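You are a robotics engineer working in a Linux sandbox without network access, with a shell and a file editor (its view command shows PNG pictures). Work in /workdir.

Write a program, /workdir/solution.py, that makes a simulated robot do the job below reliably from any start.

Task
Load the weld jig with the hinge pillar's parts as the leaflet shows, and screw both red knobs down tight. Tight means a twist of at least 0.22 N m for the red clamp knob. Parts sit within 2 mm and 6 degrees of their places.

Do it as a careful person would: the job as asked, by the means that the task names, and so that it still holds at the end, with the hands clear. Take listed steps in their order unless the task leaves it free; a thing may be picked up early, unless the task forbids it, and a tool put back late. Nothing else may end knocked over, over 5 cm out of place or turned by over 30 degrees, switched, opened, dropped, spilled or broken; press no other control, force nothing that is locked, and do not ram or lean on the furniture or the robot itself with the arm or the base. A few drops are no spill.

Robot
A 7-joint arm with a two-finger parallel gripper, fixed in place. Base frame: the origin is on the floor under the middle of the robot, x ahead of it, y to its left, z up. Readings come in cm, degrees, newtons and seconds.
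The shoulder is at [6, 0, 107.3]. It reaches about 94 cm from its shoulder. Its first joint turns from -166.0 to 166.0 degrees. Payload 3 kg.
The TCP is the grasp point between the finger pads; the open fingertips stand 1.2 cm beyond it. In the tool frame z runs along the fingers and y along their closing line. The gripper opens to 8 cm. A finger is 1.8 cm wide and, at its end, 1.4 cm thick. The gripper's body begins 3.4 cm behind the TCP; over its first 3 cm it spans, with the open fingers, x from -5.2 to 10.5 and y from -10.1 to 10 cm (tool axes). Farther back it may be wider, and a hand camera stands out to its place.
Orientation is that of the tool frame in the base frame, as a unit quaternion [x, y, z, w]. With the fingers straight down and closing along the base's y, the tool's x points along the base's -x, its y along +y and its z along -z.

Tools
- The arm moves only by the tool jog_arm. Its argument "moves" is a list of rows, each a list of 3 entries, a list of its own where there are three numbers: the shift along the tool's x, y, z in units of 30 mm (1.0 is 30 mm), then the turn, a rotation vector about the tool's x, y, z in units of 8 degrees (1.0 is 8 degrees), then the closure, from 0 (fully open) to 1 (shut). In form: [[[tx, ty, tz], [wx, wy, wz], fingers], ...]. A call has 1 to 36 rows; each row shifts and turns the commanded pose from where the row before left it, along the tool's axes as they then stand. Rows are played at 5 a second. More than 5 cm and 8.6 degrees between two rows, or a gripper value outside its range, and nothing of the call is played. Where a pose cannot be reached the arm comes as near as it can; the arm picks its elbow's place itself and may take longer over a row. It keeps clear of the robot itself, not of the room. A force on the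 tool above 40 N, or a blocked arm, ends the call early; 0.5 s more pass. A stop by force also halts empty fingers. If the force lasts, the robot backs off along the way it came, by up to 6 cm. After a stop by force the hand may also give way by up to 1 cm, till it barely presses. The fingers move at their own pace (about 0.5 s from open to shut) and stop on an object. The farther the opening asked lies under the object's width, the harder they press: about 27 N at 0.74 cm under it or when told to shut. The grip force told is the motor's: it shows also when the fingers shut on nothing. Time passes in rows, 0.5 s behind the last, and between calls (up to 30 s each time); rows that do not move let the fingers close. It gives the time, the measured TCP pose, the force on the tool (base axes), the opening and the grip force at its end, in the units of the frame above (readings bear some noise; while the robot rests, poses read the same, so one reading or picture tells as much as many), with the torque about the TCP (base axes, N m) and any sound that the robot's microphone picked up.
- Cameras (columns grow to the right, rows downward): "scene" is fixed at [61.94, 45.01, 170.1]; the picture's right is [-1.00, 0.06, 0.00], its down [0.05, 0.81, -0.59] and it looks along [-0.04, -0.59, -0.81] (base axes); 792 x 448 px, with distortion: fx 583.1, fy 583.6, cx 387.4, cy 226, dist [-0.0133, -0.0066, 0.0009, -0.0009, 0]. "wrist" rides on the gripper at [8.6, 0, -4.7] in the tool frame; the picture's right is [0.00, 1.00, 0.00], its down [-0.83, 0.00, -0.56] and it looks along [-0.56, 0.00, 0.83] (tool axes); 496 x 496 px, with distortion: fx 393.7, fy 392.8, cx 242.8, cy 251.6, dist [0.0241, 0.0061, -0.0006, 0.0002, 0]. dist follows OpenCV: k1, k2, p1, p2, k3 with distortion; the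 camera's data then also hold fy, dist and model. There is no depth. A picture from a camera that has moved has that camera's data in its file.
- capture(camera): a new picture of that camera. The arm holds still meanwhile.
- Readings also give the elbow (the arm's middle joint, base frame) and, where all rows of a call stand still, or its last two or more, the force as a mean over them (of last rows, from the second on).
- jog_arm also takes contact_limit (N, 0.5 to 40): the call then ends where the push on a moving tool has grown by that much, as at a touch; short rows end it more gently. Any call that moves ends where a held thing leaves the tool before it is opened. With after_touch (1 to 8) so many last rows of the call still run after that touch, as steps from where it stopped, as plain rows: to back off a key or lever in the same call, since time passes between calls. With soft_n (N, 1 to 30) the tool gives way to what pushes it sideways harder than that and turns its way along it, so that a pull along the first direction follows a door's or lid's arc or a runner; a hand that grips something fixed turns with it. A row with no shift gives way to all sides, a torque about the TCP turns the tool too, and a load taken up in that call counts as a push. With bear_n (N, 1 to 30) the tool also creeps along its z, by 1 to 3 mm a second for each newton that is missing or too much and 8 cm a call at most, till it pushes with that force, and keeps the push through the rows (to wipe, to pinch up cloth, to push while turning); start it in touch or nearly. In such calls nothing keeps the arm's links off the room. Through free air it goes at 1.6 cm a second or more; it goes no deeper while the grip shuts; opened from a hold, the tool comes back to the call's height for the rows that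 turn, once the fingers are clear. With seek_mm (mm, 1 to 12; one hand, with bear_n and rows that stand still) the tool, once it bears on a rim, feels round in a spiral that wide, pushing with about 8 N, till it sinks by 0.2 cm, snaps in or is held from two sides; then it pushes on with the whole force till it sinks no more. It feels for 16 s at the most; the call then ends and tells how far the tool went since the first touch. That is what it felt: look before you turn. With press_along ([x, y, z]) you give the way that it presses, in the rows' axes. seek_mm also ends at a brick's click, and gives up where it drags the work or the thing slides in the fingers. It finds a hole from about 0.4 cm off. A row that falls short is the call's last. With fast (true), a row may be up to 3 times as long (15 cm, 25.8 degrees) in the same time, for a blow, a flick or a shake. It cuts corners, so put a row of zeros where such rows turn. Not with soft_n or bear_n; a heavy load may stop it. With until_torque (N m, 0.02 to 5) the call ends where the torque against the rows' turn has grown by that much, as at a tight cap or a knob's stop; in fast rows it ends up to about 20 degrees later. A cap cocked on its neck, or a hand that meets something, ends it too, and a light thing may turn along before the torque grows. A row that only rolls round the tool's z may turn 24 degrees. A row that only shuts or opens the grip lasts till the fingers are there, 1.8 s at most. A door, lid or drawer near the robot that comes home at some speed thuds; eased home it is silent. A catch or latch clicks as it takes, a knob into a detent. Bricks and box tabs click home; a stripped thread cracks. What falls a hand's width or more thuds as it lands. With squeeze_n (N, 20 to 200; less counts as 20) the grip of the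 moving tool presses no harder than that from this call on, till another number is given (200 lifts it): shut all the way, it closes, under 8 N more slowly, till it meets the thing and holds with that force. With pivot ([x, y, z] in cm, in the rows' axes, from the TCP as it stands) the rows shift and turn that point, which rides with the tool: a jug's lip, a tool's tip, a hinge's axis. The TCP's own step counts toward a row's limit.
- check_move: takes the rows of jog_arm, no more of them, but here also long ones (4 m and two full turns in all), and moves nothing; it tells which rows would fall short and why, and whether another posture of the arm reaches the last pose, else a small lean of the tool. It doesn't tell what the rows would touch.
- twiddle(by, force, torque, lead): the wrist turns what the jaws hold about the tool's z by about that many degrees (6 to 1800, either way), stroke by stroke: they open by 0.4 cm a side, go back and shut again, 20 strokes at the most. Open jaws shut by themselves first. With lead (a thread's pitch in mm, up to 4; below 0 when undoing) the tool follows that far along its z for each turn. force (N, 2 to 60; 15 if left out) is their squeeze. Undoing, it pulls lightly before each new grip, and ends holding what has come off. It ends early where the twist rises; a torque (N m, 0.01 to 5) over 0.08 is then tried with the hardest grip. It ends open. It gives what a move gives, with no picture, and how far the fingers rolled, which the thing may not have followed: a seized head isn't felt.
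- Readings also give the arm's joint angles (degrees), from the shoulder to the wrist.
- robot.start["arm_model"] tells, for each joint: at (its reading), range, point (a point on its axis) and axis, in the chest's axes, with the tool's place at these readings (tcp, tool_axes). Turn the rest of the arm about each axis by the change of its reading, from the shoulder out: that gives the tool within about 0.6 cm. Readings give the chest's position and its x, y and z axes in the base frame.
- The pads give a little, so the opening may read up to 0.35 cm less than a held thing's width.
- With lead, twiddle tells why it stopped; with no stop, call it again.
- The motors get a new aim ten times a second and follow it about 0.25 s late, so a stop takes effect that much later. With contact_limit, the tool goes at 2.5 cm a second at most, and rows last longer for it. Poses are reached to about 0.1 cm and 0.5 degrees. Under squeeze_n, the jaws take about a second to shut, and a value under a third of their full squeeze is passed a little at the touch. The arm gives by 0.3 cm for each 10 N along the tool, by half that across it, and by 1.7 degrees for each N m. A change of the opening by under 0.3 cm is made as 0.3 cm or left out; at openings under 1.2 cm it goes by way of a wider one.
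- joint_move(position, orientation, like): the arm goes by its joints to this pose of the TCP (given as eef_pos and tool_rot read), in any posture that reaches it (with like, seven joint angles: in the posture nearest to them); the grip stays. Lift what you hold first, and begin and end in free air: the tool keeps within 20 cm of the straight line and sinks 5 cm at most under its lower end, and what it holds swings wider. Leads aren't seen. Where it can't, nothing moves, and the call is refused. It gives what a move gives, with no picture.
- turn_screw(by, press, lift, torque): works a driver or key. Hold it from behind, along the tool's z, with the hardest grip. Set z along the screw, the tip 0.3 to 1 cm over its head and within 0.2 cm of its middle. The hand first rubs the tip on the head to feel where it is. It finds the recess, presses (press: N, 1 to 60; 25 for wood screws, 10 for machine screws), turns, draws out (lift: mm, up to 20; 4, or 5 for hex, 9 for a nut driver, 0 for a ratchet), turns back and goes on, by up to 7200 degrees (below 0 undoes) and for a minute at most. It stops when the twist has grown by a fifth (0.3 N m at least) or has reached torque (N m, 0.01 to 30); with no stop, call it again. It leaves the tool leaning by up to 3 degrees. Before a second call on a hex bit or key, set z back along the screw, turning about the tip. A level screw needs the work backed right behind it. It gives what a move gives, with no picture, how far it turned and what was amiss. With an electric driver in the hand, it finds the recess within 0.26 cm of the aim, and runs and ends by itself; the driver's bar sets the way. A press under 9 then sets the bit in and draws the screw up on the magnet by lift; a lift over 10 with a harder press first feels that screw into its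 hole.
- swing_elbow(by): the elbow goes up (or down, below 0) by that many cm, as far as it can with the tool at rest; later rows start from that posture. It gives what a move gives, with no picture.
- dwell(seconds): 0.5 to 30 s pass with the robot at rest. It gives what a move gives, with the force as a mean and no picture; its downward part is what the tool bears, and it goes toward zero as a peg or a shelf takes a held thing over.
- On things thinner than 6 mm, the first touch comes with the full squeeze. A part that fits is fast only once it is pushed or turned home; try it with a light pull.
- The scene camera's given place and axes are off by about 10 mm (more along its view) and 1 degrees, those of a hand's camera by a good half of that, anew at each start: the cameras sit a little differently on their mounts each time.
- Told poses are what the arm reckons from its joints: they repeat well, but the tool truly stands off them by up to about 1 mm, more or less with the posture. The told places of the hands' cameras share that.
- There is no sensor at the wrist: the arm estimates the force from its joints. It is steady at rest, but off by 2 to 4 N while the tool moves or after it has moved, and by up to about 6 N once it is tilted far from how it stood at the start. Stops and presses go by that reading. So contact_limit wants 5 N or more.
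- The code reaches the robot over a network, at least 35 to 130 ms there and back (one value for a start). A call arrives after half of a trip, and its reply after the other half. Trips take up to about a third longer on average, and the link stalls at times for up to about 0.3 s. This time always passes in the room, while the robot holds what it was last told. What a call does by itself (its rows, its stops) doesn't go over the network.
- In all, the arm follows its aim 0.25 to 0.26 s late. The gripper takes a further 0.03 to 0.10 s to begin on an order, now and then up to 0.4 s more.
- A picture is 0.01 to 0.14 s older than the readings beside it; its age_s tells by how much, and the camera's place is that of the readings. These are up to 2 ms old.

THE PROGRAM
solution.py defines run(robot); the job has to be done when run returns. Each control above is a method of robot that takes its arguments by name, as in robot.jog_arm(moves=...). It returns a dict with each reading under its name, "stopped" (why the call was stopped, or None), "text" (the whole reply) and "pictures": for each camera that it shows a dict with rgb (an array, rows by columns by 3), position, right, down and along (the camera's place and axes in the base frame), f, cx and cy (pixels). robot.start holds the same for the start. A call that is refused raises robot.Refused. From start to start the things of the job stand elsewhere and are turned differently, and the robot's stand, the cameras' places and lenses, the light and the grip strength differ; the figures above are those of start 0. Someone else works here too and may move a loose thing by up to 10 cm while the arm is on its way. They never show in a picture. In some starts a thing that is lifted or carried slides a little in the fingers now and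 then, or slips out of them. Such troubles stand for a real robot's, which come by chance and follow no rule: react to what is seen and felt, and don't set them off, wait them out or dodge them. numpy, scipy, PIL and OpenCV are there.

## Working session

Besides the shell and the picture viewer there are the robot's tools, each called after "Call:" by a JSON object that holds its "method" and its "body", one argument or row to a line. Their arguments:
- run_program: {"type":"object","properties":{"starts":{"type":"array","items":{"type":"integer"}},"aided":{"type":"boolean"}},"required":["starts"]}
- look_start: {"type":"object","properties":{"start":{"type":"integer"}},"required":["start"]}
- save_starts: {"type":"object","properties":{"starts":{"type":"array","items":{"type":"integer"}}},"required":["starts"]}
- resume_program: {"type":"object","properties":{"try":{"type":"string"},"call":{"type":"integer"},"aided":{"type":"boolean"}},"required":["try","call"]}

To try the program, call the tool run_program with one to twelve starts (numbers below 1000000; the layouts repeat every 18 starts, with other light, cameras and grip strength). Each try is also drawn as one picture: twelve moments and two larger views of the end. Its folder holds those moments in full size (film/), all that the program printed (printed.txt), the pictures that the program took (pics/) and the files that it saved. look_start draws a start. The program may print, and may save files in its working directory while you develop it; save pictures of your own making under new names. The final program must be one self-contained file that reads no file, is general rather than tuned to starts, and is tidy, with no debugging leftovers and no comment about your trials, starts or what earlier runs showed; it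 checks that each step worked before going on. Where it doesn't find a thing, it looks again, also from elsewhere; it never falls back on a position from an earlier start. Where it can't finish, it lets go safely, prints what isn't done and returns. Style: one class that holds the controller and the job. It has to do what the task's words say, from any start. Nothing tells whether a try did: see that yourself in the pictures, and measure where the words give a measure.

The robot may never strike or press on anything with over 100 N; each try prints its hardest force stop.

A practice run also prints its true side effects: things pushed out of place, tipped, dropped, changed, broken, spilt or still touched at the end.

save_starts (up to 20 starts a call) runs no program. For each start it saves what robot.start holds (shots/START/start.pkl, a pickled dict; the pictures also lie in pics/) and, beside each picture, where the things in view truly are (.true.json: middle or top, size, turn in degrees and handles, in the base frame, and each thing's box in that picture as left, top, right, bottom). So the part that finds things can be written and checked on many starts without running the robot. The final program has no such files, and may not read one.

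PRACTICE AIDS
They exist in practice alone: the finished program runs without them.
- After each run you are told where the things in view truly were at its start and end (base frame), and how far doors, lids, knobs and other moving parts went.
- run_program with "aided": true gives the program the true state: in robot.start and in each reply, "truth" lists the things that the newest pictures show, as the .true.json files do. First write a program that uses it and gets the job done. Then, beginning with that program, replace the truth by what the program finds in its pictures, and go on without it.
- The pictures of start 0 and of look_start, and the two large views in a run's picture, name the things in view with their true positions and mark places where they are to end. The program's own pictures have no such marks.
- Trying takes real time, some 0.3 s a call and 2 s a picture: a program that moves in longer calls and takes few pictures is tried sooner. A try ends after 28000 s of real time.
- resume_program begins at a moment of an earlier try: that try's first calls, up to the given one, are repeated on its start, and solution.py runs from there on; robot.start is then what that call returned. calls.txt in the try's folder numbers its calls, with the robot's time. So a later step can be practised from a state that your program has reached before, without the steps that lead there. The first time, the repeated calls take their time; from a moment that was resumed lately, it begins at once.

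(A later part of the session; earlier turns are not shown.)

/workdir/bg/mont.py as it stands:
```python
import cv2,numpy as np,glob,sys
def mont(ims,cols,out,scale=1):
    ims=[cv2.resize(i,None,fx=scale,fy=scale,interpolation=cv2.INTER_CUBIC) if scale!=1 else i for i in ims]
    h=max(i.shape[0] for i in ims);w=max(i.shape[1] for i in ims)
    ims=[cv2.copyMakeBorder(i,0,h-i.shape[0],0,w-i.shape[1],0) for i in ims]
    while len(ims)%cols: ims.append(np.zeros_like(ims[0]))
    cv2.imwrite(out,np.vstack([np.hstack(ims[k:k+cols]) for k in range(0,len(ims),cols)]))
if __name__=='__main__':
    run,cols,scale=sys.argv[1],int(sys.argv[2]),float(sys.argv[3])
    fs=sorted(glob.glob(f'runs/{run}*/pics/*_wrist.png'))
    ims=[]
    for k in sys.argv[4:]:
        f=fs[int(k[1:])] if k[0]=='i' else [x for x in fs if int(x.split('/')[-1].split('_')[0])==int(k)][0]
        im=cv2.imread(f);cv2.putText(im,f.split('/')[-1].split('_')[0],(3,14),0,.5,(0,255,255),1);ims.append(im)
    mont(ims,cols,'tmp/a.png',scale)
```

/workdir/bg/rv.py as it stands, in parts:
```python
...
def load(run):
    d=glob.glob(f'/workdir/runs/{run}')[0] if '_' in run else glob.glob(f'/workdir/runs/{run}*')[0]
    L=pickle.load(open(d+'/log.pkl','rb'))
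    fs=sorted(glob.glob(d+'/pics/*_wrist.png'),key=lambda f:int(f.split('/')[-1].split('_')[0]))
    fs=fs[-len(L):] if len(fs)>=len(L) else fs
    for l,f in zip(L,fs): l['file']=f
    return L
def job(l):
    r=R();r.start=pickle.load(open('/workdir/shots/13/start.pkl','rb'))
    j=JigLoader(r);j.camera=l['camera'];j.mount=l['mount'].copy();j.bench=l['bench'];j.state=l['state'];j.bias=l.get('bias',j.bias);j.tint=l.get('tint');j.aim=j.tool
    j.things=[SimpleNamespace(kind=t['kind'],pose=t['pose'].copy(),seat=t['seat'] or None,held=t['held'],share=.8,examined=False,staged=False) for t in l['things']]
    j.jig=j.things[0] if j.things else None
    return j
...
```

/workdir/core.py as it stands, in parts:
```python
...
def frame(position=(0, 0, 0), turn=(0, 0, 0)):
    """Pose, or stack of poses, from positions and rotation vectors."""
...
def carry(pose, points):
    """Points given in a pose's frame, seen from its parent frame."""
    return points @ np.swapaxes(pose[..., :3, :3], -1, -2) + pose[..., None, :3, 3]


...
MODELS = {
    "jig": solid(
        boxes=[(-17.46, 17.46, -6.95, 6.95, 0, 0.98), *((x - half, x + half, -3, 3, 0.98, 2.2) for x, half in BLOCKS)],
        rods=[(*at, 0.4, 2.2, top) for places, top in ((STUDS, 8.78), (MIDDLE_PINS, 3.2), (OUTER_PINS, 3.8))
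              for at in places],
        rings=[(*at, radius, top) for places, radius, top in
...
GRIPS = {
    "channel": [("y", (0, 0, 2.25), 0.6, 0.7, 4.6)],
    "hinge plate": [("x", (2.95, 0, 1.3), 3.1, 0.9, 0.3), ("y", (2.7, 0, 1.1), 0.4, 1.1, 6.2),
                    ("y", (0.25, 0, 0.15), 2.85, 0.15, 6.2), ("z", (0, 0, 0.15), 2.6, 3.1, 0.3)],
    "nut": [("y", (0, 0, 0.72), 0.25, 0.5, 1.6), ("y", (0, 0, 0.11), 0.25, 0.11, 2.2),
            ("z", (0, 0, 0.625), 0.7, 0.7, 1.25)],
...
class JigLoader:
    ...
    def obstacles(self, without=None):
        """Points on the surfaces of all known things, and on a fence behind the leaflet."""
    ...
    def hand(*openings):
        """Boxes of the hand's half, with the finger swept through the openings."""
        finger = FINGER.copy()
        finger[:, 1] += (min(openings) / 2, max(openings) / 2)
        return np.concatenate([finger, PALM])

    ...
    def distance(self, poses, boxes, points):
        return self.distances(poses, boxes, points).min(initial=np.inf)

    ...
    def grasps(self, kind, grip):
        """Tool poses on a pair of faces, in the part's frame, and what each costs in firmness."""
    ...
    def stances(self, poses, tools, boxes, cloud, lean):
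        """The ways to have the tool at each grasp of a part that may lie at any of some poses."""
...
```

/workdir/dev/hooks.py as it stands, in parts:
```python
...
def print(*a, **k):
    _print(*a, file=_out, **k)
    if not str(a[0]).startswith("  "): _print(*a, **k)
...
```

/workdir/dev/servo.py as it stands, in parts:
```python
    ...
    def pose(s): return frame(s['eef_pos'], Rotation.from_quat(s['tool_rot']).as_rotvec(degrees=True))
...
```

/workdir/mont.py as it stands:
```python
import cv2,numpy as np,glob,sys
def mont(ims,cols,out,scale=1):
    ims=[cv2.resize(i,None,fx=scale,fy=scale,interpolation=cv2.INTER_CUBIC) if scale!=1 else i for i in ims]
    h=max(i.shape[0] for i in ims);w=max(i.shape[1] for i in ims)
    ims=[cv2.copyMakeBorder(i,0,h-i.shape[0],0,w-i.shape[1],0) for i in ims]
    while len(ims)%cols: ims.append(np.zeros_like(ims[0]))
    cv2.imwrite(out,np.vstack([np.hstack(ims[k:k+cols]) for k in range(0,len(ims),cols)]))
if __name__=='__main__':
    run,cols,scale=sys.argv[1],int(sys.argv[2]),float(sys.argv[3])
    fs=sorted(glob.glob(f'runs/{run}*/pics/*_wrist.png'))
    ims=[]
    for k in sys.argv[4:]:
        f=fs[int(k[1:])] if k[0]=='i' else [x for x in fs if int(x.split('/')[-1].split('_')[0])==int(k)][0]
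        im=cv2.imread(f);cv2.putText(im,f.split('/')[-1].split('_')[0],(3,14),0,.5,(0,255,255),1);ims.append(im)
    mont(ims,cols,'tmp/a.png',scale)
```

```bash
cd /workdir && cat src/d_find.py
```

```text
    # ---------------------------------------------------------------- finding things

    def spot_jig(self, view):
        """Pose of the jig in a picture, from its two copper blocks, or None."""
        warm = cv2.morphologyEx((view.red - view.blue > 0.3).astype(np.uint8), cv2.MORPH_OPEN, np.ones((3, 3)))
        blocks = []
        for contour in cv2.findContours(warm, cv2.RETR_EXTERNAL, cv2.CHAIN_APPROX_SIMPLE)[0]:
            rim = self.back_project(view, contour[:, 0], self.bench + 2)[:, :2].astype(np.float32)
            middle, sides, _ = cv2.minAreaRect(rim)
            if 2.5 < min(sides) < 6 and 4.5 < max(sides) < 8.5:
                blocks.append(np.array([*middle, self.bench]))
        fits = []
        for first, second in combinations(blocks, 2):
            if abs(norm(first - second) - 21.2) < 2.5:
                middle = (first + second) / 2
                along = (first - second) * np.sign(np.cross(first - second, middle - self.shoulder)[2])
                pose = frame(middle, bearing(along) * UP)
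                fits.append(self.locate(view, SimpleNamespace(kind="jig"), pose, (0.6, 0.6, 1, 1, 1, 2), step=0.3))
        pose, share = max(fits, key=lambda fit: fit[1], default=(None, 0))
        return pose if share > 0.4 else None

    def find_jig(self):
        """Looks over the bench from high up until the jig shows."""
        for radius, direction in product((55, 70, 40), (10, 45, -25, 80, -60)):
            place = self.shoulder * (1, 1, 0) + carry(spin(direction), np.array([[radius, 0, self.bench]]))[0]
            view = self.look_at(place, 55, slants=(15, 25), headings=[180])
            pose = self.spot_jig(view) if view else None
            if pose is not None:
                self.jig = SimpleNamespace(kind="jig", seat=None,
                                           pose=frame((*pose[:2, 3], self.bench), bearing(pose[:3, 0]) * UP))
                self.things.append(self.jig)
                return True
        return False

    def on_jig(self, x, y, z=0.0):
        return carry(self.jig.pose, np.array([[x, y, z]], float))[0]

    def over_bench(self, point, margin=0.0):
        x, y, _ = carry(inv(self.jig.pose), point[None])[0]
        return abs(x) < 58 - margin and -20.5 + margin < y < 30.5 - margin

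    def calibrate(self):
        """Looks at the jig from several sides and solves for its pose and the camera's mount."""
        views, matches = [], []
        for x, distance, slant, heading in ((0, 30, 0, 180), (8, 22, 40, 180), (5, 23, 30, 100),
                                            (-8, 20, 10, 180), (-5, 23, 30, 260), (0, 26, 15, 340)):
            view = self.look_at(self.on_jig(x, 0, 2), distance, slants=[slant], headings=[heading, heading - 15])
            if view:
                pose, share = self.locate(view, self.jig, self.jig.pose, (0.8, 0.8, 0.6, 1, 1, 1), step=0.25)
                if share > 0.35:
                    views.append(view)
                    matches.append(self.match(view, self.jig, pose, 2))
        if len(views) < 4:
            return False
        pose, spread = self.jig.pose, (2, 2, 0.5, 0, 0, 3)
        for scale in (10, 3, 1):
            pose = self.solve(matches, pose, self.jig.pose, frame(pose[:3, 3]), spread, scale, calibrate=True)
        self.jig.pose, share = self.fit(views, self.jig, pose, spread, reaches=(3, 2, 2), calibrate=True)
        self.bench = self.jig.pose[2, 3]
        eyes, readings = np.array([view.eye for view in views]), np.array([view.reading for view in views])
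        rates = np.vstack([*(np.c_[reading[:3, :3], np.eye(3)] for reading in readings), 0.3 * np.eye(6)[3:]])
        offsets = np.linalg.lstsq(rates, np.r_[(eyes - readings)[:, :3, 3].ravel(), 0, 0, 0], rcond=None)[0]
        turn = Rotation.from_matrix((inv(readings) @ eyes)[:, :3, :3]).mean().as_rotvec(degrees=True)
        self.camera, self.bias = frame(offsets[:3], turn), self.bias + offsets[3:]
        self.aim = self.tool
        around = self.project(views[0], grid(steps(16, 0.5), (-8.5, -8, 8, 8.5), [0]), self.jig.pose)
        self.tint = [np.median(self.sample(layer, around)) for layer in (views[0].red, views[0].blue)]
        return share > 0.4

    def find_leaflet(self):
        """Finds the leaflet that stands behind the jig, to keep clear of it."""
        leaflet = SimpleNamespace(kind="leaflet", seat=None)
        for distance, slants in ((58, (30, 40)), (66, (20, 45))):
            view = self.look_at(self.on_jig(0, 26, 8), distance, slants=slants, headings=[180])
            if view:
                foot = self.jig.pose @ frame((0, 22, 0.9))
                leaflet.pose, share = self.locate(view, leaflet, foot @ frame(turn=(-30, 0, 0)),
                                                  (6, 5, 0.3, 2, 0, 7), foot, step=0.5)
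                if share > 0.45:
                    self.things.append(leaflet)
                    return

    def mask(self, view, colour):
        """Pixels that have a colour, judged against the bench's tint."""
        red, blue = view.red - self.tint[0], view.blue - self.tint[1]
        return {"bench": (red < 0.12) & (np.abs(blue) < 0.12),
                "grey": (red + blue > 0.16) & (red > 0.06) & (red < 0.36),
                "brown": (red > 0.24) & (red < 0.7) & (blue > -0.2) & (blue < 0.14),
                "yellow": (red > 0.08) & (blue < -0.12),
                "red": (red > 0.45) & (blue > -0.12)}[colour].astype(np.uint8)

    def unexplained(self, view):
        """Pixels over the bench that show neither the fingers nor a known thing."""
        green = cv2.morphologyEx(self.mask(view, "bench"), cv2.MORPH_OPEN, np.ones((9, 9)))
        area = np.zeros_like(green)
        if green.any():
            cv2.fillConvexPoly(area, cv2.convexHull(cv2.findNonZero(green)), 1)
        area = cv2.dilate(area, np.ones((41, 41)))
        shapes = [(view.tool, grid(*box)) for box in self.finger_boxes(view)]
        shapes += [(thing.pose, corners) for thing in self.things for corners in MODELS[thing.kind].corners]
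        for pose, corners in shapes:
            if carry(inv(view.eye) @ pose, corners)[:, 2].min() > 1:
                outline = cv2.convexHull(np.rint(self.project(view, corners, pose)).astype(np.int32))
                cv2.fillConvexPoly(area, outline, 0)
                cv2.polylines(area, [outline], True, 0, 3)
        return area

    def patches(self, view, kind, step):
        """The unexplained pixels that have a part's colour, and their larger patches, sampled a step apart."""
        model = MODELS[kind]
        mask = cv2.morphologyEx(self.mask(view, model.colour) & self.unexplained(view), cv2.MORPH_OPEN, np.ones((2, 2)))
        scale = view.lens[0, 0] / (view.eye[2, 3] - self.bench)
        filled = cv2.morphologyEx(mask, cv2.MORPH_CLOSE, np.ones((int(1.4 * scale),) * 2))
        _, labels, boxes, _ = cv2.connectedComponentsWithStats(cv2.dilate(filled, np.ones((3, 3))))
        patches = []
        for label, (left, top, width, height, area) in enumerate(boxes[1:], 1):
            if area > 0.2 * scale ** 2 * np.prod(np.sort(np.ptp(model.bounds, axis=1))[:2]):
                pixels = grid(np.arange(left, left + width, step * scale), np.arange(top, top + height, step * scale))
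                patches.append(pixels[self.sample(labels, pixels) == label])
        return mask, [patch for patch in patches if len(patch)]

    def detect(self, view, kind):
        """Adds the parts of a kind that stand upright on the bench in a picture."""
        model, probe = MODELS[kind], SimpleNamespace(kind=kind)
        step, mark = 0.15 + 0.03 * model.radius, model.body.mean(0)
        tips = model.body[(model.body @ grid((-1, 1), (-1, 1), [1]).T).argmax(0)]
        mask, patches = self.patches(view, kind, step)
        for patch in patches:
            marks = frame(self.back_project(view, patch, self.bench + mark[2]))
            poses, scores = [np.zeros((0, 4, 4))], [np.zeros(0)]
            for turn in spin(np.arange(0, 360 / model.folds - 3, np.degrees(1.5 * step / model.radius))):
                trials = marks @ turn @ frame(-mark)
                trials = trials[self.sample(mask, self.project(view, tips, trials)).sum(1) >= len(tips) - 1]
                cover = self.sample(mask, self.project(view, model.body, trials)).mean(1)
                trials, cover = trials[cover > 0.7], cover[cover > 0.7]
                if len(trials):
                    poses.append(trials)
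                    scores.append(self.scan(view, probe, trials[len(trials) // 2], trials, 1.5) + 0.3 * cover)
            poses, scores = np.concatenate(poses), np.concatenate(scores)
            scores[scores < 0.45] = -np.inf
            fits = [self.fit([view], probe, pose, (0.5, 0.5, 0, 0, 0, 8), reaches=(4, 3, 2))
                    for pose in self.distinct(model, poses, scores, 4, 3 * step)]
            for pose, share in sorted(fits, key=lambda fit: -fit[1]):
                if share > 0.5 and not self.occupied(kind, pose):
                    self.note(kind, pose, share, examined=False)

    def note(self, kind, pose, share, examined):
        self.things.append(SimpleNamespace(kind=kind, pose=pose, share=share, examined=examined,
                                           staged=False, seat=None))

    def occupied(self, kind, pose):
        """Whether a part at this pose would overlap a known thing."""
        middles = np.vstack([self.middle(other.kind, other.pose) for other in self.things])
        return self.distance(pose, MODELS[kind].bounds[None], middles) < 0

    @staticmethod
    def middle(kind, pose):
        return carry(pose, MODELS[kind].middle[None])[..., 0, :]

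    def loose(self, kind):
        return [thing for thing in self.things if thing.kind == kind and thing.seat is None]

    def survey(self):
        """Looks along the bench and adds the parts that show, the large ones first."""
        views = [self.look_at(self.on_jig(x, 2), 44, slants=(10, 25, 40)) for x in (-46, -23, 0, 23, 46)]
        for kind in sorted(SEATS, key=lambda kind: -np.prod(np.ptp(MODELS[kind].bounds, axis=1)[:2])):
            for view in filter(None, views):
                self.detect(view, kind)

    def strip(self, view, without=None):
        """Dims the lines of the known things in a picture's field of edge directions, so that they prove nothing."""
        along, across = grid(steps(4, 0.7), steps(2.1, 0.7)).T
        for thing in (thing for thing in self.things if thing is not without):
            pixels, normals = self.normals(view, *self.outline(view, thing, thing.pose, creases=True), thing.pose)
            normals = normals[:, None]
            spots = pixels[:, None] + across[:, None] * normals + along[:, None] * normals[..., ::-1] * (1, -1)
            known = self.agreement(view.field, spots, normals) > 0.6 * np.abs(self.sample(view.field, spots))
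            columns, rows = np.rint(spots[known]).astype(int).T
            view.field[rows, columns] *= 0.28 / np.maximum(np.abs(view.field[rows, columns]), 0.28)

    def votes(self, view, model, poses, places, step):
        """For each of a model's poses about one middle, how well its edges show when moved to each place."""
        eye, middle = view.eye @ self.mount, carry(poses[0], model.middle[None])
        cell = max(1, round(0.6 * step * view.lens[0, 0] / norm(middle - eye[:3, 3])))
        centre = self.project(view, middle)
        half = int(np.abs(self.project(view, model.hull, poses) - centre).max() / cell) + 2
        cells = np.rint(self.project(view, places) / cell).astype(int)
        first, last = cells.min(0), cells.max(0)
        pixels = np.stack(np.meshgrid(*map(np.arange, first - half, last + half + 1)), -1) * cell
        disc = cv2.getStructuringElement(cv2.MORPH_ELLIPSE, (2 * cell + 1,) * 2)
        layers = [cv2.dilate((self.blurred(view, 0.8) * turn).real.astype(np.float32), disc)
                  for turn in np.exp(-0.25j * np.pi * np.arange(8))]
        layers = np.array([np.clip(self.sample(layer, pixels), 0.1, 0.6) - 0.35 for layer in layers], np.float32)
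        windows = np.lib.stride_tricks.sliding_window_view(layers, (last - first + 1)[::-1], (1, 2))
        index = (cells - first) @ (1, last[0] - first[0] + 1)
        votes = np.zeros((len(poses), len(places)), np.float32)
        for i, pose in enumerate(poses):
            spots, normals = self.normals(view, *self.sketch(model, (inv(pose) @ eye)[:3, 3]), pose)
            columns, rows = np.rint((spots - centre) / cell).astype(int).T + half
            marked = np.zeros(windows.shape[:3], bool)
            marked[np.rint(bearing(normals) / 22.5).astype(int) % 8, rows, columns] = True
            votes[i] = windows[marked].sum(0).ravel()[index]
        return votes

    def evidence(self, views, thing, pose):
        """How much of a thing's outline shows in the pictures, less what is missing, as a share of its girth."""
        total = 0
        for view in views:
            seen = self.match(view, thing, pose, 2)
            if seen:
                spots = seen.found - seen.miss[:, None] * seen.normals
                crowd = (norm(spots[:, None] - spots, axis=2) < 5).sum(1)
                scale = view.lens[0, 0] / norm(view.eye[:3, 3] - pose[:3, 3])
                total += np.sum((seen.weight * np.exp(-0.5 * seen.miss ** 2) - 0.35) / crowd) * 8 / scale
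        return total / len(views) / (2 * np.pi * MODELS[thing.kind].radius)

    def likely_places(self, views, model, centre, step):
        """Points around a centre that are in sight and show a part's colour, and the highest top to lie on there."""
        cloud = self.obstacles()
        top = min(cloud[norm((cloud - centre)[:, :2], axis=1) < 10, 2].max(initial=self.bench), self.bench + 8)
        places = grid(steps(7, step), steps(7, step), np.arange(self.bench + 0.5, top + min(model.radius, 5.5), step))
        places[:, :2] += centre[:2]
        coloured = np.zeros(len(places))
        for view in views:
            mask = cv2.morphologyEx(self.mask(view, model.colour), cv2.MORPH_OPEN, np.ones((2, 2)))
            coloured += self.sample(cv2.dilate(mask, np.ones((21, 21))), self.project(view, places))
        places = places[coloured >= 2]
        if len(places):
            places = places[~np.all([self.hidden(places + 0.3 * UP, view.eye[:3, 3]) for view in views], 0)]
        return places, top

    def guesses(self, views, kind, centre):
        """Yields the poses near a point, in any attitude, at which a part's edges show best, height by height."""
        model = MODELS[kind]
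        step, angle = 0.14 * min(model.radius, 6), 15 if kind in RESTS else 7.5
        sides = [(tilt, side) for tilt in np.arange(0, 91 if kind == "tube" else 181 if kind in RESTS else 46, angle)
                 for side in np.linspace(0, 360 / model.folds,
                                         1 + int(359 / angle * np.sin(np.radians(tilt)) / model.folds), False)]
        attitudes = (spin(np.arange(0, 360, angle))[:, None] @ tipped(*np.transpose(sides))).reshape(-1, 4, 4)
        attitudes = attitudes @ frame(-model.middle)
        depths = -carry(attitudes, model.hull)[..., 2].min(1)
        all_places, top = self.likely_places(views, model, centre, step)
        levels = (all_places[:, 2] - self.bench) // 4
        for places in (all_places[levels == level] for level in np.unique(levels)):
            resting = np.abs(places[:, 2] - depths[:, None] - (self.bench + top) / 2) < (top - self.bench) / 2 + step
            middle = np.array([*centre[:2], places[:, 2].mean()])
            poses, resting = frame(middle) @ attitudes[resting.any(1)], resting[resting.any(1)]
            if len(poses):
                votes = sum(self.votes(view, model, poses, places, step) for view in views)
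                votes[~resting] = -np.inf
                poses[:, :3, 3] += places[votes.argmax(1)] - middle
                yield from self.distinct(model, poses, votes.max(1), 12, step + 0.15 * model.radius)

    def settle(self, kind, pose):
        """The nearest pose in which a part rests on the bench, if that is close by; else None."""
        model, down = MODELS[kind], -pose[2, :3]
        rests = np.concatenate([tipped(*rest[:2]) @ model.twins for rest in [(0, 0), *RESTS.get(kind, [])]])
        rest = -rests[(-rests[:, 2, :3] @ down).argmax(), 2, :3]
        angle = angle_between(rest, down)
        pose = pose @ frame(model.middle, unit(np.cross(rest, down)) * angle) @ frame(-model.middle)
        height = carry(pose, model.hull)[:, 2].min() - self.bench
        return raised(pose, -height) if angle < 18 and height < 0.8 else None

    def possible(self, kind, pose):
        """Whether a part at this pose would lie on something and cut through nothing."""
        model, cut = MODELS[kind], []
        for corners in model.corners:
            spokes = carry(raised(pose, 0.3), np.vstack([corners.mean(0), 0.8 * corners + 0.2 * corners.mean(0)]))
            own = [(carry(inv(thing.pose), spokes), MODELS[thing.kind].boxes) for thing in self.things]
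            cut.append(np.any([self.screened(ends[1:], ends[0], boxes) for ends, boxes in own], 0).mean())
        height = carry(pose, model.hull)[:, 2].min() - self.bench
        gap = min(height, -self.lifts(pose[None], model.bounds[None], self.obstacles(), 0.1)[0])
        return height > -0.4 and gap < 0.4 and np.mean(cut) < 0.15

    def recognise(self, views, kind, centre):
        """Finds a part that lies in any attitude near a point. Returns its pose and the evidence for it.
        The open seats are tried first, and a rest on the bench is likelier than any other pose."""
        probe, fits = SimpleNamespace(kind=kind), []
        seated = [self.fit(views, probe, seat, (0.1, 0.1, 0.1, 1, 1, 1), reaches=(4, 3, 2))
                  for seat in map(self.seat_pose, self.open_seats(kind)) if norm((seat[:3, 3] - centre)[:2]) < 9]
        for view in views:
            self.strip(view)
        for pose, share in seated:
            if share > 0.55 and self.evidence(views, probe, pose) > 0:
                return pose, share
        for guess in self.guesses(views, kind, centre):
            rough = self.fit(views, probe, guess, (1, 1, 1, 15, 15, 15), frame(self.middle(kind, guess)),
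                             reaches=(9, 7, 5, 4))[0]
            for pose, spread, bonus in ((rough, (0.3, 0.3, 0.3, 5, 5, 5), 0),
                                        (self.settle(kind, rough), (0.5, 0.5, 0, 0, 0, 8), 0.05)):
                if pose is not None:
                    pose = self.fit(views, probe, pose, spread, frame(self.middle(kind, pose)))[0]
                    if self.possible(kind, pose):
                        fits.append((pose, self.evidence(views, probe, pose) + bonus))
        return max(fits, key=lambda fit: fit[1], default=(None, 0))

    def examine(self, kind, place):
        """Looks at a place from three sides for a part of a kind, however it lies; tells whether one was found.
        A faint or far find is looked at once more."""
        model, centre, finds = MODELS[kind], np.array([*place[:2], self.bench + 2]), []
        self.set_fingers(8)
        for again in (False, True):
            views = [self.look_at(centre, 19 + 1.8 * model.radius - 4 * again, slants=slants, headings=headings)
                     for slants, headings in (((0, 15, 30), (180, 150, 210, 340)), ((30, 40, 20), range(90, 151, 15)),
                                              ((30, 40, 20), range(210, 301, 15)))]
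            finds.append(self.recognise(list(filter(None, views)), kind, centre))
            pose, evidence = finds[-1]
            if evidence < 0.03 or (evidence > 0.25 and norm(self.middle(kind, pose) - centre) < 6):
                break
            centre = self.middle(kind, pose)
        pose, evidence = max(finds, key=lambda find: find[1])
        if evidence > 0.08:
            self.note(kind, pose @ spin(bearing(-pose[2, :3]) * (model.folds > 2)), 1.0, examined=True)
        return evidence > 0.08

    def missing(self, kind):
        return sum(thing.kind == kind for thing in self.things) < len(SEATS[kind])

    def forget(self, thing):
        self.things = [other for other in self.things if other is not thing]
        self.lost = np.array([*self.middle(thing.kind, thing.pose)[:2], self.bench])

    def leads(self, kind, lost):
        """Yields places where a missing part may be: where it went missing, wherever
        pictures of the bench show its colour, the nearest first, and on the jig."""
        places = [self.on_jig(x, y) for x, y in product((-12, 12, -35, 35, -52, 52), (-8, 14))]
        along_jig = [self.on_jig(x, 0) for x in (0, -12, 12)]
        if lost is not None:
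            yield lost
            places = sorted([lost, *places], key=lambda place: norm(place - lost))
        for number, place in enumerate(places):
            view = self.look_at(place, 38, slants=(10, 25, 40))
            if view:
                patches = [self.back_project(view, patch, self.bench + 1) for patch in self.patches(view, kind, 0.3)[1]]
                spots = [patch.mean(0) for patch in patches
                         if np.ptp(patch, axis=0).max() < 2 * MODELS[kind].radius + 4 and self.over_bench(patch.mean(0))]
                yield from sorted(spots, key=lambda spot: norm(spot - place))
            if number == 0 and lost is not None:
                yield from sorted((spot for spot in along_jig if norm(spot - lost) < 16),
                                  key=lambda spot: norm(spot - lost))
        yield from along_jig

    def search(self, kind):
        """Looks for a part that went missing or, if none did, for all of the kind that are not known."""
        lost, self.lost, tried = self.lost, None, []
        if lost is None and not self.missing(kind):
            return
        for place in self.leads(kind, lost):
            if all(norm((place - other)[:2]) > 3.5 for other in tried):
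                if not self.examine(kind, place):
                    tried.append(place)
                elif lost is not None or not self.missing(kind):
                    return

    def free_spot(self, thing):
        """A place for a thing, well within reach, where a picture shows bare bench, or None."""
        radius = min(MODELS[thing.kind].radius, 9)
        spots = carry(self.jig.pose, grid(steps(44, 2), steps(12, 2) + 2, [0]))
        spots = spots[np.abs(norm((spots - self.shoulder)[:, :2], axis=1) - 56) < 14]
        room = norm(spots[:, None, :2] - self.obstacles()[::5, :2], axis=2).min(1) - radius
        merit = np.minimum(room, 10) - 0.05 * sum(norm(spots - each.pose[:3, 3], axis=1) for each in (thing, self.jig))
        disc = np.vstack([circle(0, 0, ring, 0, 40) for ring in np.arange(0.5, radius + 3, 0.5)])
        for _ in range(4):
            looked_at = spots[merit.argmax()]
            view = self.look_at(looked_at, 38, slants=(10, 25, 40))
            if view:
                bare = self.sample(self.mask(view, "bench"), self.project(view, spots[:, None] + disc)).mean(1) > 0.99
                if (bare & (room > 2)).any():
                    return spots[np.where(bare & (room > 2), merit, -np.inf).argmax()]
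            merit[norm(spots - looked_at, axis=1) < 12] -= 100
        return None
```

```bash
cd /workdir && cat t_stage.py; echo ------; cat t_far.py; echo ------; cat rv.py; echo -----; cat dev/hooks.py; echo ----; cat dev/full.py; cat ed.py; cat ev.sh lg.sh build.sh
```

```text
from rv import *
import time,tracemalloc,resource
def show(j,p,th): return 'NONE' if not p else f"cost {p.cost:.1f} w {p.width} take {p.take:.1f} tcp {inv(p.part)[:3,3].round(1)} pick {j.unfold(p.start@p.tool)[3:].round()} put {j.unfold(p.end@inv(p.part))[3:].round()} end tilt {angle_between(UP,p.end[:3,2]):.0f} side {bearing(-p.end[2,:3]):.0f} fall {carry(p.end,MODELS[th.kind].hull)[:,2].min()-j.bench:.1f} rss {resource.getrusage(0).ru_maxrss/1e3:.0f}"
if __name__=='__main__':
  if ':' in ''.join(sys.argv[1:]):
    for a in sys.argv[1:]:
        run,n=a.split(':');l=[l for l in load(run) if l['n']==int(n)][0];j=job(l);r=l['rec'];m=MODELS[r['kind']];pose=r['pose']
        th=SimpleNamespace(kind=r['kind'],pose=pose@spin(bearing(-pose[2,:3])*(m.folds>2)),seat=None);j.things.append(th);t=time.time()
        spots=carry(j.jig.pose,grid(steps(44,2),steps(12,2)+2,[0]));spots=spots[np.abs(norm((spots-j.shoulder)[:,:2],axis=1)-56)<14]
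        spot=spots[norm(spots[:,None,:2]-j.obstacles()[::5,:2],axis=2).min(1).argmax()]
        print(a,th.kind,round(angle_between(UP,pose[:3,2])),show(j,j.plan_staging(th,spot),th),f'{time.time()-t:.1f}s',flush=True)
    sys.exit()
  L=load('015_start7');l=[l for l in L if l['tag'][0]=='pick'][0]
  for t in l['things']: t['seat']=None
  j=job(l);rng=np.random.default_rng(1)
  j.things=[t for t in j.things if t.kind in('jig','leaflet')]
  for kind,rests in RESTS.items():
    if sys.argv[1:] and kind not in sys.argv[1:]: continue
    m=MODELS[kind]
    for tilt,side,n in rests:
        for rep in range(2):
            p=spin(rng.uniform(0,360))@tipped(tilt,side);p=frame(j.on_jig(rng.uniform(-25,25),-12,-carry(p,m.hull)[:,2].min()))@p
            th=SimpleNamespace(kind=kind,pose=p,seat=None);j.things.append(th);t=time.time()
            print(kind,tilt,side,show(j,j.plan_staging(th,j.on_jig(-30,0)),th),f'{time.time()-t:.1f}s',flush=True);j.things.pop()
------
from rv import *
for s in range(18):
    seen={}
    for f in glob.glob(f'shots/{s}/pics/*.true.json')+glob.glob(f'shots/{s}/*.true.json')+sum([glob.glob(f'shots/{k}/pics/*.true.json') for k in (18,28,36,46,1000,5003) if k%18==s],[]):
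        t=json.load(open(f)); t=t if isinstance(t,list) else t.get('things')
        for x in t: seen[(x['name'],tuple(np.round(x['centre'][:2])))]=x
    out=[]
    n=0
    for (name,_),x in seen.items():
        if name in NAMES:
            n+=1
            d=np.array(x['centre'][:2])-(6,0);r=norm(d)
            if r>77: out.append(f"{NAMES[name]} r{r:.1f} a{(x['yaw']-bearing(d)+180)%360-180:.0f}")
    print(s,n,out)
------
"""offline replay helpers"""
import pickle,cv2,numpy as np,glob,sys,json,importlib
import core
from core import *
from mont import mont
np.set_printoptions(precision=3, suppress=True, linewidth=200)
def six(T): return np.r_[T[:3, 3], turn_of(T)]
class R: pass
def load(run):
    d=glob.glob(f'/workdir/runs/{run}')[0] if '_' in run else glob.glob(f'/workdir/runs/{run}*')[0]
    L=pickle.load(open(d+'/log.pkl','rb'))
    fs=sorted(glob.glob(d+'/pics/*_wrist.png'),key=lambda f:int(f.split('/')[-1].split('_')[0]))
    fs=fs[-len(L):] if len(fs)>=len(L) else fs
    for l,f in zip(L,fs): l['file']=f
    return L
def job(l):
    r=R();r.start=pickle.load(open('/workdir/shots/13/start.pkl','rb'))
    j=JigLoader(r);j.camera=l['camera'];j.mount=l['mount'].copy();j.bench=l['bench'];j.state=l['state'];j.bias=l.get('bias',j.bias);j.tint=l.get('tint');j.aim=j.tool
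    j.things=[SimpleNamespace(kind=t['kind'],pose=t['pose'].copy(),seat=t['seat'] or None,held=t['held'],share=.8,examined=False,staged=False) for t in l['things']]
    j.jig=j.things[0] if j.things else None
    return j
def view(j,l):
    pic=dict(l['pic'],rgb=cv2.imread(l['file'])[...,::-1].copy());j.state=l['state']
    j.robot.capture=lambda camera:{'pictures':{'wrist':pic}}
    v=j.look();v.n=l['n'];return v
def draw(j,v,things,scale=1,gamma=.8,label=None):
    im=np.clip(v.image[...,::-1],0,255);im=(255*(im/255.)**gamma).astype('u1');im=cv2.resize(im,None,fx=scale,fy=scale,interpolation=cv2.INTER_CUBIC)
    for t in things:
        P,_=j.outline(v,t,t.pose)
        for q in (j.project(v,P,t.pose)+.5)*scale-.5: cv2.circle(im,(int(q[0]*16),int(q[1]*16)),12,(255,0,255),-1,cv2.LINE_AA,4)
    cv2.putText(im,label or str(v.n),(3,14),0,.5,(0,255,255),1)
    return im
NAMES={'long pillar channel':'channel','black hinge plate':'hinge plate','brown bulkhead':'bulkhead','crush tube':'tube','yellow clamp bridge':'bridge','round weld nut':'nut','short closing plate':'closing plate','black saddle bracket':'saddle','red clamp knob':'knob'}
def truths(l,bench):
    t=l['truth'] or []
    if isinstance(t,dict): t=t.get('things') or sum([x if isinstance(x,list) else x.get('things',[]) for x in t.values()],[])
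    out=[]
    for x in t:
        if x['name'] in NAMES:
            k=NAMES[x['name']];p=frame(x['centre'],x['yaw']*UP)@frame(-MODELS[k].middle*[1,1,0]);p[2,3]=x['foot_top_z'][0]-74+bench
            out.append(SimpleNamespace(kind=k,pose=p,seat=None,raw=x))
    return out
if __name__=='__main__':
    # rv.py RUN cols scale [call numbers]  (overlay of the believed things)
    L=load(sys.argv[1]);ns=[int(a) for a in sys.argv[4:]];ims=[]
    for i,l in enumerate(L):
        if ns and l['n'] not in ns: continue
        j=job(l);v=view(j,l);ims.append(draw(j,v,j.things,float(sys.argv[3]),label=f"{l['n']} {l['tag'][0]}"))
    mont(ims,int(sys.argv[2]),'/workdir/tmp/a.png')
-----


# ======== practice hooks ========
import pickle, time
np.set_printoptions(precision=3, suppress=True, linewidth=200)
LOG = []; _T0 = time.time()
_out = open("verbose.txt", "w", buffering=1)
_print = print
def print(*a, **k):
    _print(*a, file=_out, **k)
    if not str(a[0]).startswith("  "): _print(*a, **k)
_look = JigLoader.look
class _Spy:
    def __init__(s, robot): s.r = robot; s.start = robot.start; s.Refused = robot.Refused; s.n = 0; s.truth = robot.start.get('truth'); s.verbose = True
    def __getattr__(s, name):
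        def call(**kw):
            if time.time() - _T0 > 3300: print('WALL LIMIT', s.n); raise RuntimeError('wall limit')
            out = getattr(s.r, name)(**kw); s.n += 1
            if name == 'capture':
                s.pic = out['pictures']['wrist']; s.truth = out.get('truth')
            elif s.verbose:
                extra = [x for x in out['text'].split('\n') if x.split(':')[0] not in ('time_s','eef_pos','tool_rot','force','moment','finger_gap','finger_force','joint angles','elbow','chest position','chest axes') and not x.startswith(('joints allow', 'mean force', 'stopped'))]
                k = {a: (len(b) if a == 'moves' else b) for a, b in kw.items()}
                if 'eef_pos' in out:
                    if out['stopped'] and not any(w in out['stopped'] for w in ('changed by as much', 'twist at the wrist')): print(f"  STOP #{s.n}", out['stopped'][:150])
                    print(f"  #{s.n} {name} {k} t{out['time_s']} p{out['eef_pos']} F{out['force']} gap {out['finger_gap']} {out['finger_force']} q{[round(x) for x in out['joint angles']]}", (out['stopped'] or '')[:70], extra or '')
                else: print(f"  #{s.n} {name} {k}", out['text'])
            return out
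        return call
def look(self):
    import sys
    v = _look(self)
    f = sys._getframe(1); names = []
    while f and len(names) < 3: names.append(f.f_code.co_name); f = f.f_back
    pic = {k: x for k, x in self.robot.pic.items() if k != 'rgb'}
    v.n = self.robot.n
    LOG.append(dict(n=self.robot.n, tag=names, pic=pic, state={k: x for k, x in self.state.items() if k not in ('pictures', 'truth', 'text')}, truth=self.robot.truth, mount=self.mount.copy(), bench=self.bench, camera=self.camera, bias=self.bias, tint=self.tint,
                    things=[dict(kind=t.kind, pose=t.pose.copy(), seat=t.seat, held=t is self.held, share=getattr(t, 'share', 0)) for t in self.things], part=None if not self.held else self.grasp.part.copy()))
    print(f'  #{self.robot.n} look', names[:2])
    pickle.dump(LOG, open('log.pkl', 'wb'))
    return v
JigLoader.look = look
def six(T): return np.r_[T[:3, 3], turn_of(T)]
def _wrap(name, show):
    f = getattr(JigLoader, name)
    def g(self, *a, **k):
        t = time.process_time(); r = f(self, *a, **k)
        print(show(self, r, *a, **k), f'[{time.process_time() - t:.1f}s]')
        return r
    setattr(JigLoader, name, g)
def _truth(j, kind, pose):
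    names = {'long pillar channel':'channel','black hinge plate':'hinge plate','brown bulkhead':'bulkhead','crush tube':'tube','yellow clamp bridge':'bridge','round weld nut':'nut','short closing plate':'closing plate','black saddle bracket':'saddle','red clamp knob':'knob'}
    t = j.robot.truth or []
    if isinstance(t, dict): t = t.get('things') or []
    c = carry(pose, MODELS[kind].middle[None])[0]
    t = [x for x in t if names.get(x['name']) == kind]
    if not t: return ''
    x = min(t, key=lambda x: norm(np.array(x['centre']) - c))
    return f"truth-est {np.round(np.array(x['centre']) - c, 2)} yaw {(x['yaw'] - bearing(pose[:3, 0]) + 90) % 180 - 90:.1f} tilt {x.get('tilt')}"
def _loc(j, r, view, thing, pose, spread, basis=None, **k):
    b = frame(pose[:3, 3]) if basis is None else basis
    d = inv(b) @ r[0] @ inv(pose) @ b; d[:3, 3] = (r[0] - pose)[:3, 3] @ b[:3, :3]
    LOG[-1].setdefault('fits', []).append(dict(kind=thing.kind, pose=r[0], share=r[1], prior=pose)); pickle.dump(LOG, open('log.pkl', 'wb'))
    return f"  locate {thing.kind} share {r[1]:.2f} moved {six(d).round(2)} jig-frame {six(inv(j.jig.pose) @ r[0]).round(2) if j.jig else ''} {_truth(j, thing.kind, r[0])}"
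_wrap('locate', _loc)
def _plan(j, p, th, *a, **k):
    return f"  plan {th.kind} r {norm((th.pose[:3,3]-j.shoulder)[:2]):.1f} " + (f"cost {p.cost:.2f} w {p.width} tcp {inv(p.part)[:3,3].round(2)} pick {j.unfold(p.start@p.tool)[3:].round()} put {j.unfold(p.end@inv(p.part))[3:].round()} tilt {_tilt(p.start)}->{_tilt(p.end)}" if p else 'NONE')
def _tilt(T): return round(float(angle_between(UP, T[:3, 2])))
def _rec(j, r, views, kind, centre):
    LOG[-1]['rec'] = dict(ns=[v.n for v in views], kind=kind, centre=centre, pose=r[0], share=r[1]); pickle.dump(LOG, open('log.pkl', 'wb'))
    return f"  recognise {kind} #{j.robot.n} {r[1]:.2f} " + ('' if r[0] is None else f"J {carry(inv(j.jig.pose) @ r[0], MODELS[kind].middle[None])[0].round(1)} tilt {_tilt(r[0])} side {bearing(-r[0][2,:3]):.0f} {_truth(j, kind, r[0])}")
_wrap('plan_fitting', _plan)
_wrap('plan_staging', _plan)
_wrap('recognise', _rec)
_wrap('feel', lambda j, r, goal, *a, **k: f"  felt {r} {six(inv(goal) @ j.tool).round(2)}")
_wrap('calibrate', lambda j, r: f"  calibrated {r} jig {six(j.jig.pose)} mount {six(j.mount)} bias {j.bias} cam {j.camera[:3,3]}")
_wrap('survey', lambda j, r, *a, **k: f"  survey {[(t.kind, round(t.share, 2)) for t in j.things if t.seat is None and t.kind in SEATS]}")
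_wrap('pick', lambda j, r, th, *a: f"  pick {th.kind} {r} #{j.robot.n}")
_wrap('insert', lambda j, r, *a: f"  insert {r} #{j.robot.n}")
for _n in ('lower', 'start_thread', 'check_hold', 'has_room', 'tighten', 'travel'):
    _wrap(_n, lambda j, r, *a, _n=_n: f"  {_n} {r} #{j.robot.n} {j.held.kind if j.held else ''}")
_wrap('inspect', lambda j, r, th, *a: f"  inspect {th.kind} {r} #{j.robot.n}")
_wrap('plan_nudge', lambda j, r, th: f"  nudge {th.kind} {'NONE' if not r else (six(inv(j.jig.pose) @ r[0]).round(1), (j.jig.pose[:3,:3].T @ r[1]).round(1))}")
_wrap('stage', lambda j, r, th: f"  stage {th.kind} #{j.robot.n}")
_wrap('forget', lambda j, r, th: f"  forget {th.kind} #{j.robot.n} at {th.pose[:3,3].round(1)}")
_wrap('load', lambda j, r, kind: f"{'  ' if r else ''}load {kind} {r} #{j.robot.n}")
----
def run(robot):
    j = JigLoader(_Spy(robot)); j.run()
    print('end', j.robot.n, 'calls', len(LOG), 'pics', round(time.process_time()), 's cpu')
def sub(path, old, new, count=1):
    s=open(path).read()
    assert s.count(old)>=1, (path, old[:60])
    open(path,'w').write(s.replace(old,new,count))
def between(path, a, b, new):
    s=open(path).read(); i=s.index(a); j=s.index(b,i) if b else len(s)
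    open(path,'w').write(s[:i]+new+s[j:])
A,B,C,D,P,F=['src/'+n+'.py' for n in 'a_head b_motion c_vision d_find e_plan f_job'.split()];H='dev/hooks.py'
#!/bin/bash
# ev.sh RUN... : events
for r in "$@"; do echo "== $r"; grep -E "DROP|recognise|STOP|pick .* False|insert False|inspect .* False|  stage|forget|lower False|load .*False|NONE|nudge|tighten False|start_thread False|Trace|Error" runs/$r/verbose.txt | sed 's/ \[[0-9.]*s\]$//; s/truth-est/te/; s/recognise/rec/; s/stopped in row/row/; s/; the commanded.*//; s/  */ /g' | cut -c1-150 | awk '{k=$1" "$2; if (k==p && $1=="lower") next; p=k; print}'; done
#!/bin/bash
# lg.sh RUN from to : compact log between call numbers
awk -v a=$2 -v b=$3 '{ if (match($0,/^  #[0-9]+/)) n=substr($0,4,RLENGTH-3)+0; if (n>=a && n<=b) print }' runs/$1/verbose.txt | sed "s/{'moves': \([0-9]*\), 'contact_limit': 7}/f\1/; s/{'moves': \([0-9]*\)}/m\1/; s/ jog_arm//; s/ q\[[^]]*\]//; s/stopped in row/ROW/; s/the force on the tool changed.*/touch/; s/ \[[0-9.]*s\]$//; s/  */ /g; s/ t[0-9.]* p/ /; s/jig-frame/J/; s/truth-est/te/; s/locate //; s/ share//" | cut -c1-${4:-210}
#!/bin/bash
# build.sh [devfile]: core.py = the program; solution.py = core (+ practice hooks)
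cd /workdir; cat src/[a-z]_*.py > core.py
if [ -n "$1" ]; then cat core.py dev/hooks.py "$1" > solution.py; else cp core.py solution.py; fi
python3 -m py_compile solution.py
```

```bash
cd /workdir && ./build.sh dev/full.py && python3 t_far.py; ./ev.sh 019_start111; ./lg.sh 019_start111 370 380
```

```text
0 16 ['bulkhead r86.1 a-166', 'bulkhead r78.0 a-143']
1 16 ['knob r80.7 a18']
2 16 ['bulkhead r80.6 a-7']
3 16 ['bridge r87.0 a-155', 'nut r81.6 a42', 'knob r85.5 a72']
4 16 ['bulkhead r80.5 a-86', 'bulkhead r83.9 a79']
5 16 ['bulkhead r81.6 a172', 'saddle r85.9 a-177']
6 16 ['nut r83.7 a128']
7 16 ['bulkhead r84.4 a165', 'nut r87.3 a-99']
8 16 ['bulkhead r85.1 a156', 'bulkhead r78.6 a95']
9 16 ['bulkhead r83.1 a-45', 'knob r80.6 a110']
10 16 ['bulkhead r82.7 a52', 'bulkhead r88.4 a53', 'knob r83.7 a45']
11 16 ['hinge plate r81.0 a-129', 'bulkhead r77.4 a-34', 'nut r77.9 a22']
12 16 []
13 16 []
14 16 ['channel r79.8 a-49', 'bulkhead r80.6 a48', 'hinge plate r81.3 a-163', 'nut r79.3 a-15']
15 16 ['bulkhead r80.0 a-58', 'bridge r78.2 a89']
16 16 ['bulkhead r82.7 a49', 'knob r78.1 a125']
17 17 ['hinge plate r82.5 a67', 'bulkhead r77.8 a-67']
== 019_start111
 forget hinge plate #51 at [76.3 29.1 73.9]
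 pick hinge plate False #51
 rec hinge plate #59 0.32 J [25.7 10. 1.1] tilt 0 side -159 te [ 0. -0.18 0.1 ] yaw -0.2 tilt 0
 forget hinge plate #85 at [79. -3.8 73.9]
 pick hinge plate False #85
 rec hinge plate #93 0.35 J [ 50.7 -11.2 1.1] tilt 0 side -111 te [ 0. -0.15 0.1 ] yaw -0.6 tilt 0
 STOP #203 row 6: the held thing left the tool
 forget bulkhead #206 at [10.4 63.9 76.9]
 pick bulkhead False #206
 rec bulkhead #213 0.35 J [-46.5 -12.5 1.3] tilt 0 side -6 te [ 0.02 -0.11 0.1 ] yaw 0.0 tilt 0
 forget tube #258 at [40.8 31.5 73.9]
 pick tube False #258
 rec tube #265 0.36 J [ -1.4 -13.5 2.1] tilt 0 side 175 te [ 0.04 -0.12 0.1 ] yaw -56.7 tilt 0
 plan bridge r 86.9 NONE
 plan bridge r 86.9 NONE
 nudge bridge NONE
 forget bridge #368 at [86.8 32. 73.9]
 stage bridge #368
 rec bridge #377 0.39 J [30.9 19.5 1.3] tilt 0 side 17 te [ 0.04 -0.11 0.1 ] yaw 0.3 tilt 0
 plan bridge r 87.0 NONE
 plan bridge r 87.0 NONE
 nudge bridge NONE
 forget bridge #379 at [86.9 32. 73.9]
 stage bridge #379
 rec bridge #387 0.39 J [30.9 19.5 1.3] tilt 0 side -168 te [ 0.03 -0.09 0.1 ] yaw 0.3 tilt 0
 plan bridge r 87.0 NONE
 plan bridge r 87.0 NONE
 nudge bridge NONE
 forget bridge #389 at [86.9 32. 73.9]
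 stage bridge #389
 rec bridge #397 0.40 J [30.9 19.5 1.3] tilt 0 side -160 te [ 0.02 -0.11 0.1 ] yaw 0.3 tilt 0
 plan bridge r 87.0 NONE
 plan bridge r 87.0 NONE
 nudge bridge NONE
 forget bridge #399 at [86.9 32. 73.9]
 stage bridge #399
 rec bridge #407 0.39 J [30.9 19.5 1.3] tilt 0 side 18 te [ 0.03 -0.1 0.1 ] yaw 0.3 tilt 0
 plan bridge r 87.0 NONE
 plan bridge r 87.0 NONE
 nudge bridge NONE
 forget bridge #409 at [86.9 32. 73.9]
 stage bridge #409
 rec bridge #417 0.38 J [30.9 19.5 1.3] tilt 0 side -164 te [ 0.05 -0.11 0.1 ] yaw 0.3 tilt 0
 plan bridge r 86.9 NONE
 plan bridge r 86.9 NONE
 nudge bridge NONE
 forget bridge #419 at [86.8 32. 73.9]
 stage bridge #419
 rec bridge #427 0.38 J [30.9 19.5 1.3] tilt 0 side 35 te [ 0.05 -0.11 0.1 ] yaw 0.3 tilt 0
 plan bridge r 87.0 NONE
 plan bridge r 87.0 NONE
 nudge bridge NONE
 forget bridge #429 at [86.9 32. 73.9]
 stage bridge #429
 rec bridge #437 0.38 J [30.9 19.5 1.3] tilt 0 side -169 te [ 0.01 -0.1 0.1 ] yaw 0.3 tilt 0
 plan bridge r 87.0 NONE
 plan bridge r 87.0 NONE
 nudge bridge NONE
 forget bridge #439 at [86.9 32. 73.9]
 stage bridge #439
load bridge False #439
 #370 m36 [79.53, 25.69, 98.43] F[-0.5, -0.3, 0.2] gap 7.99 0.1 
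 #371 m15 [82.34, 31.85, 95.68] F[-0.5, 0.1, 0.4] gap 7.99 0.0 
 travel True #371 
 #372 look ['look_at', 'examine']
 #373 m36 [77.59, 33.32, 93.89] F[-0.3, 0.8, 1.1] gap 7.99 0.1 
 #374 m1 [77.6, 33.31, 93.89] F[-0.4, 0.6, 1.2] gap 7.99 0.1 
 travel True #374 
 #375 look ['look_at', 'examine']
 #376 m16 [80.94, 24.59, 93.88] F[-0.3, -1.1, 0.6] gap 7.99 0.0 
 travel True #376 
 #377 look ['look_at', 'examine']
 recognise bridge #377 0.39 J [30.9 19.5 1.3] tilt 0 side 17 te [ 0.04 -0.11 0.1 ] yaw 0.3 tilt 0
 plan bridge r 87.0 NONE
 #378 m11 [73.58, 11.0, 103.41] F[-0.2, -0.6, 1.3] gap 7.99 0.0 
 travel True #378 
 #379 look ['look_at', 'free_spot']
 plan bridge r 87.0 NONE
 nudge bridge NONE
 forget bridge #379 at [86.9 32. 73.9]
 stage bridge #379
 #380 m1 [73.58, 11.0, 103.4] F[-0.3, -0.6, 1.2] gap 7.99 0.1 
```

```bash
cd /workdir && ls runs/019_start111 runs/019_start111/film; python3 rv.py 019_start111 3 1 373 375 377
```

```text
runs/019_start111:
calls.txt
film
film.png
log.pkl
pics
printed.txt
solution.py
verbose.txt

runs/019_start111/film:
00_0s.png
01_29s.png
02_74s.png
03_102s.png
04_152s.png
05_191s.png
06_272s.png
07_337s.png
08_464s.png
09_581s.png
10_778s.png
11_840s.png
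```

View /workdir/tmp/a.png

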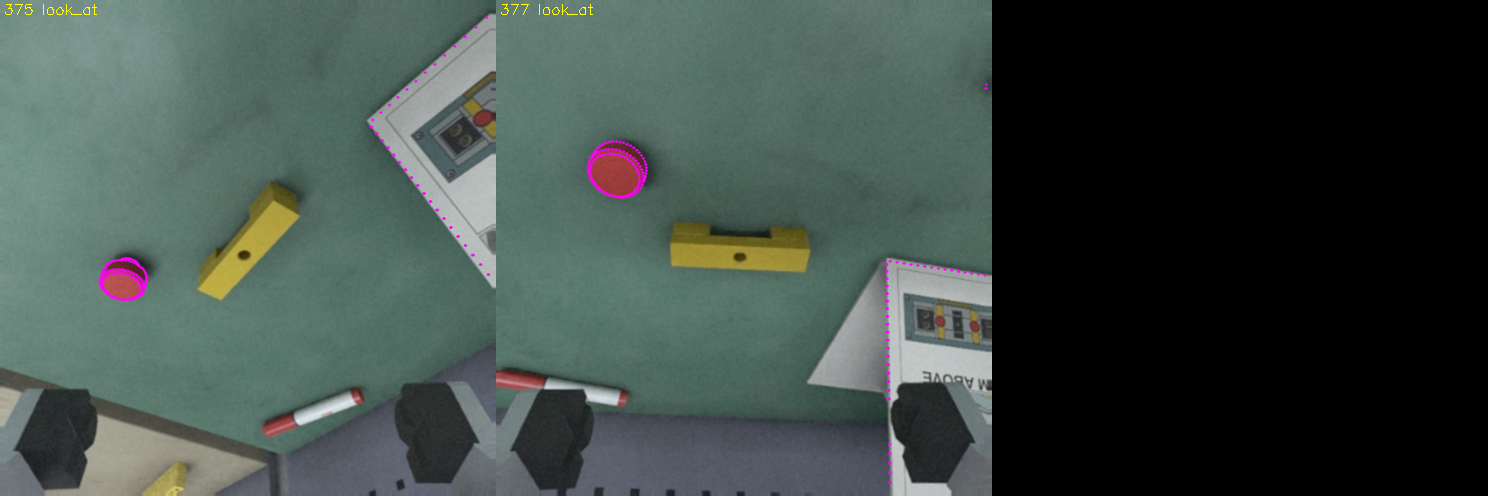

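View /workdir/runs/019_start111/film/11_840s.png

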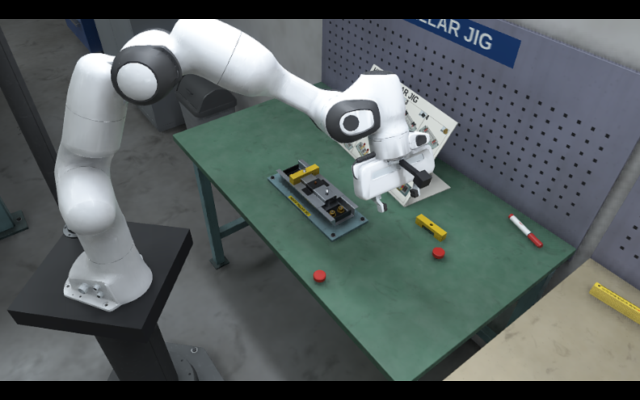

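```bash
cd /workdir && cat > t_b.py <<'E'
from rv import *
from t_stage import show
import time
run,n='019_start111',377
l=[l for l in load(run) if l['n']==int(n)][0];j=job(l);r=l['rec'];m=MODELS[r['kind']];pose=r['pose']
print(j.shoulder, j.bench)
th=SimpleNamespace(kind=r['kind'],pose=pose,seat=None);j.things.append(th)
grip=GRIPS['bridge'][0]
tools,cost=j.grasps('bridge',grip)
cloud=j.obstacles(without=th)
for name,skew in [('0',(0,0,0)),('z15',(0,0,15)),('z-15',(0,0,-15)),('z30',(0,0,30)),('z-30',(0,0,-30)),('y15',(0,15,0)),('y-15',(0,-15,0)),('y30',(0,30,0)),('y-30',(0,-30,0))]:
    askew=tools.copy();askew[:,:3,:3]=(frame(turn=skew)@tools)[:,:3,:3]
    take=min(8,2.2+1+norm(skew)/15)
    s=j.stances(th.pose@m.twins,askew,j.hand(2.2,take),cloud,80)
    ok=np.isfinite(s.cost)
    print(name,ok.sum(),s.cost.min())
    if ok.any():
        P=s.poses[ok];d=np.array([j.distance(p,s.boxes,s.cloud) for p in P]);own=np.array([j.distance(p,j.hand(take),carry(th.pose,m.surface)) for p in P])
        print('   room',d.max(),(d>0.1).sum(),'own',own.max(),(own>0.1).sum(), ((d>0.1)&(own>0.1)).sum())
E
python3 t_b.py
```

```text
[  6.02   0.   107.29] 73.90208131604078
0 0 inf
z15 26 3.0466530317032343
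   room -1.7149096 0 own 0.5774319 26 0
z-15 0 inf
z30 384 1.8946578718146554
   room 0.14754677 2 own 0.49219745 328 2
z-30 0 inf
y15 41 2.1909165265212933
   room 1.2924204 28 own 0.6457093 41 28
y-15 23 2.2354235113481584
   room 0.5658753 11 own 0.62337106 23 11
y30 22 1.4517101897931368
   room 3.330207 22 own 0.7723704 22 22
y-30 22 1.3118770120903356
   room 3.6571877 22 own 0.7723704 22 22
```

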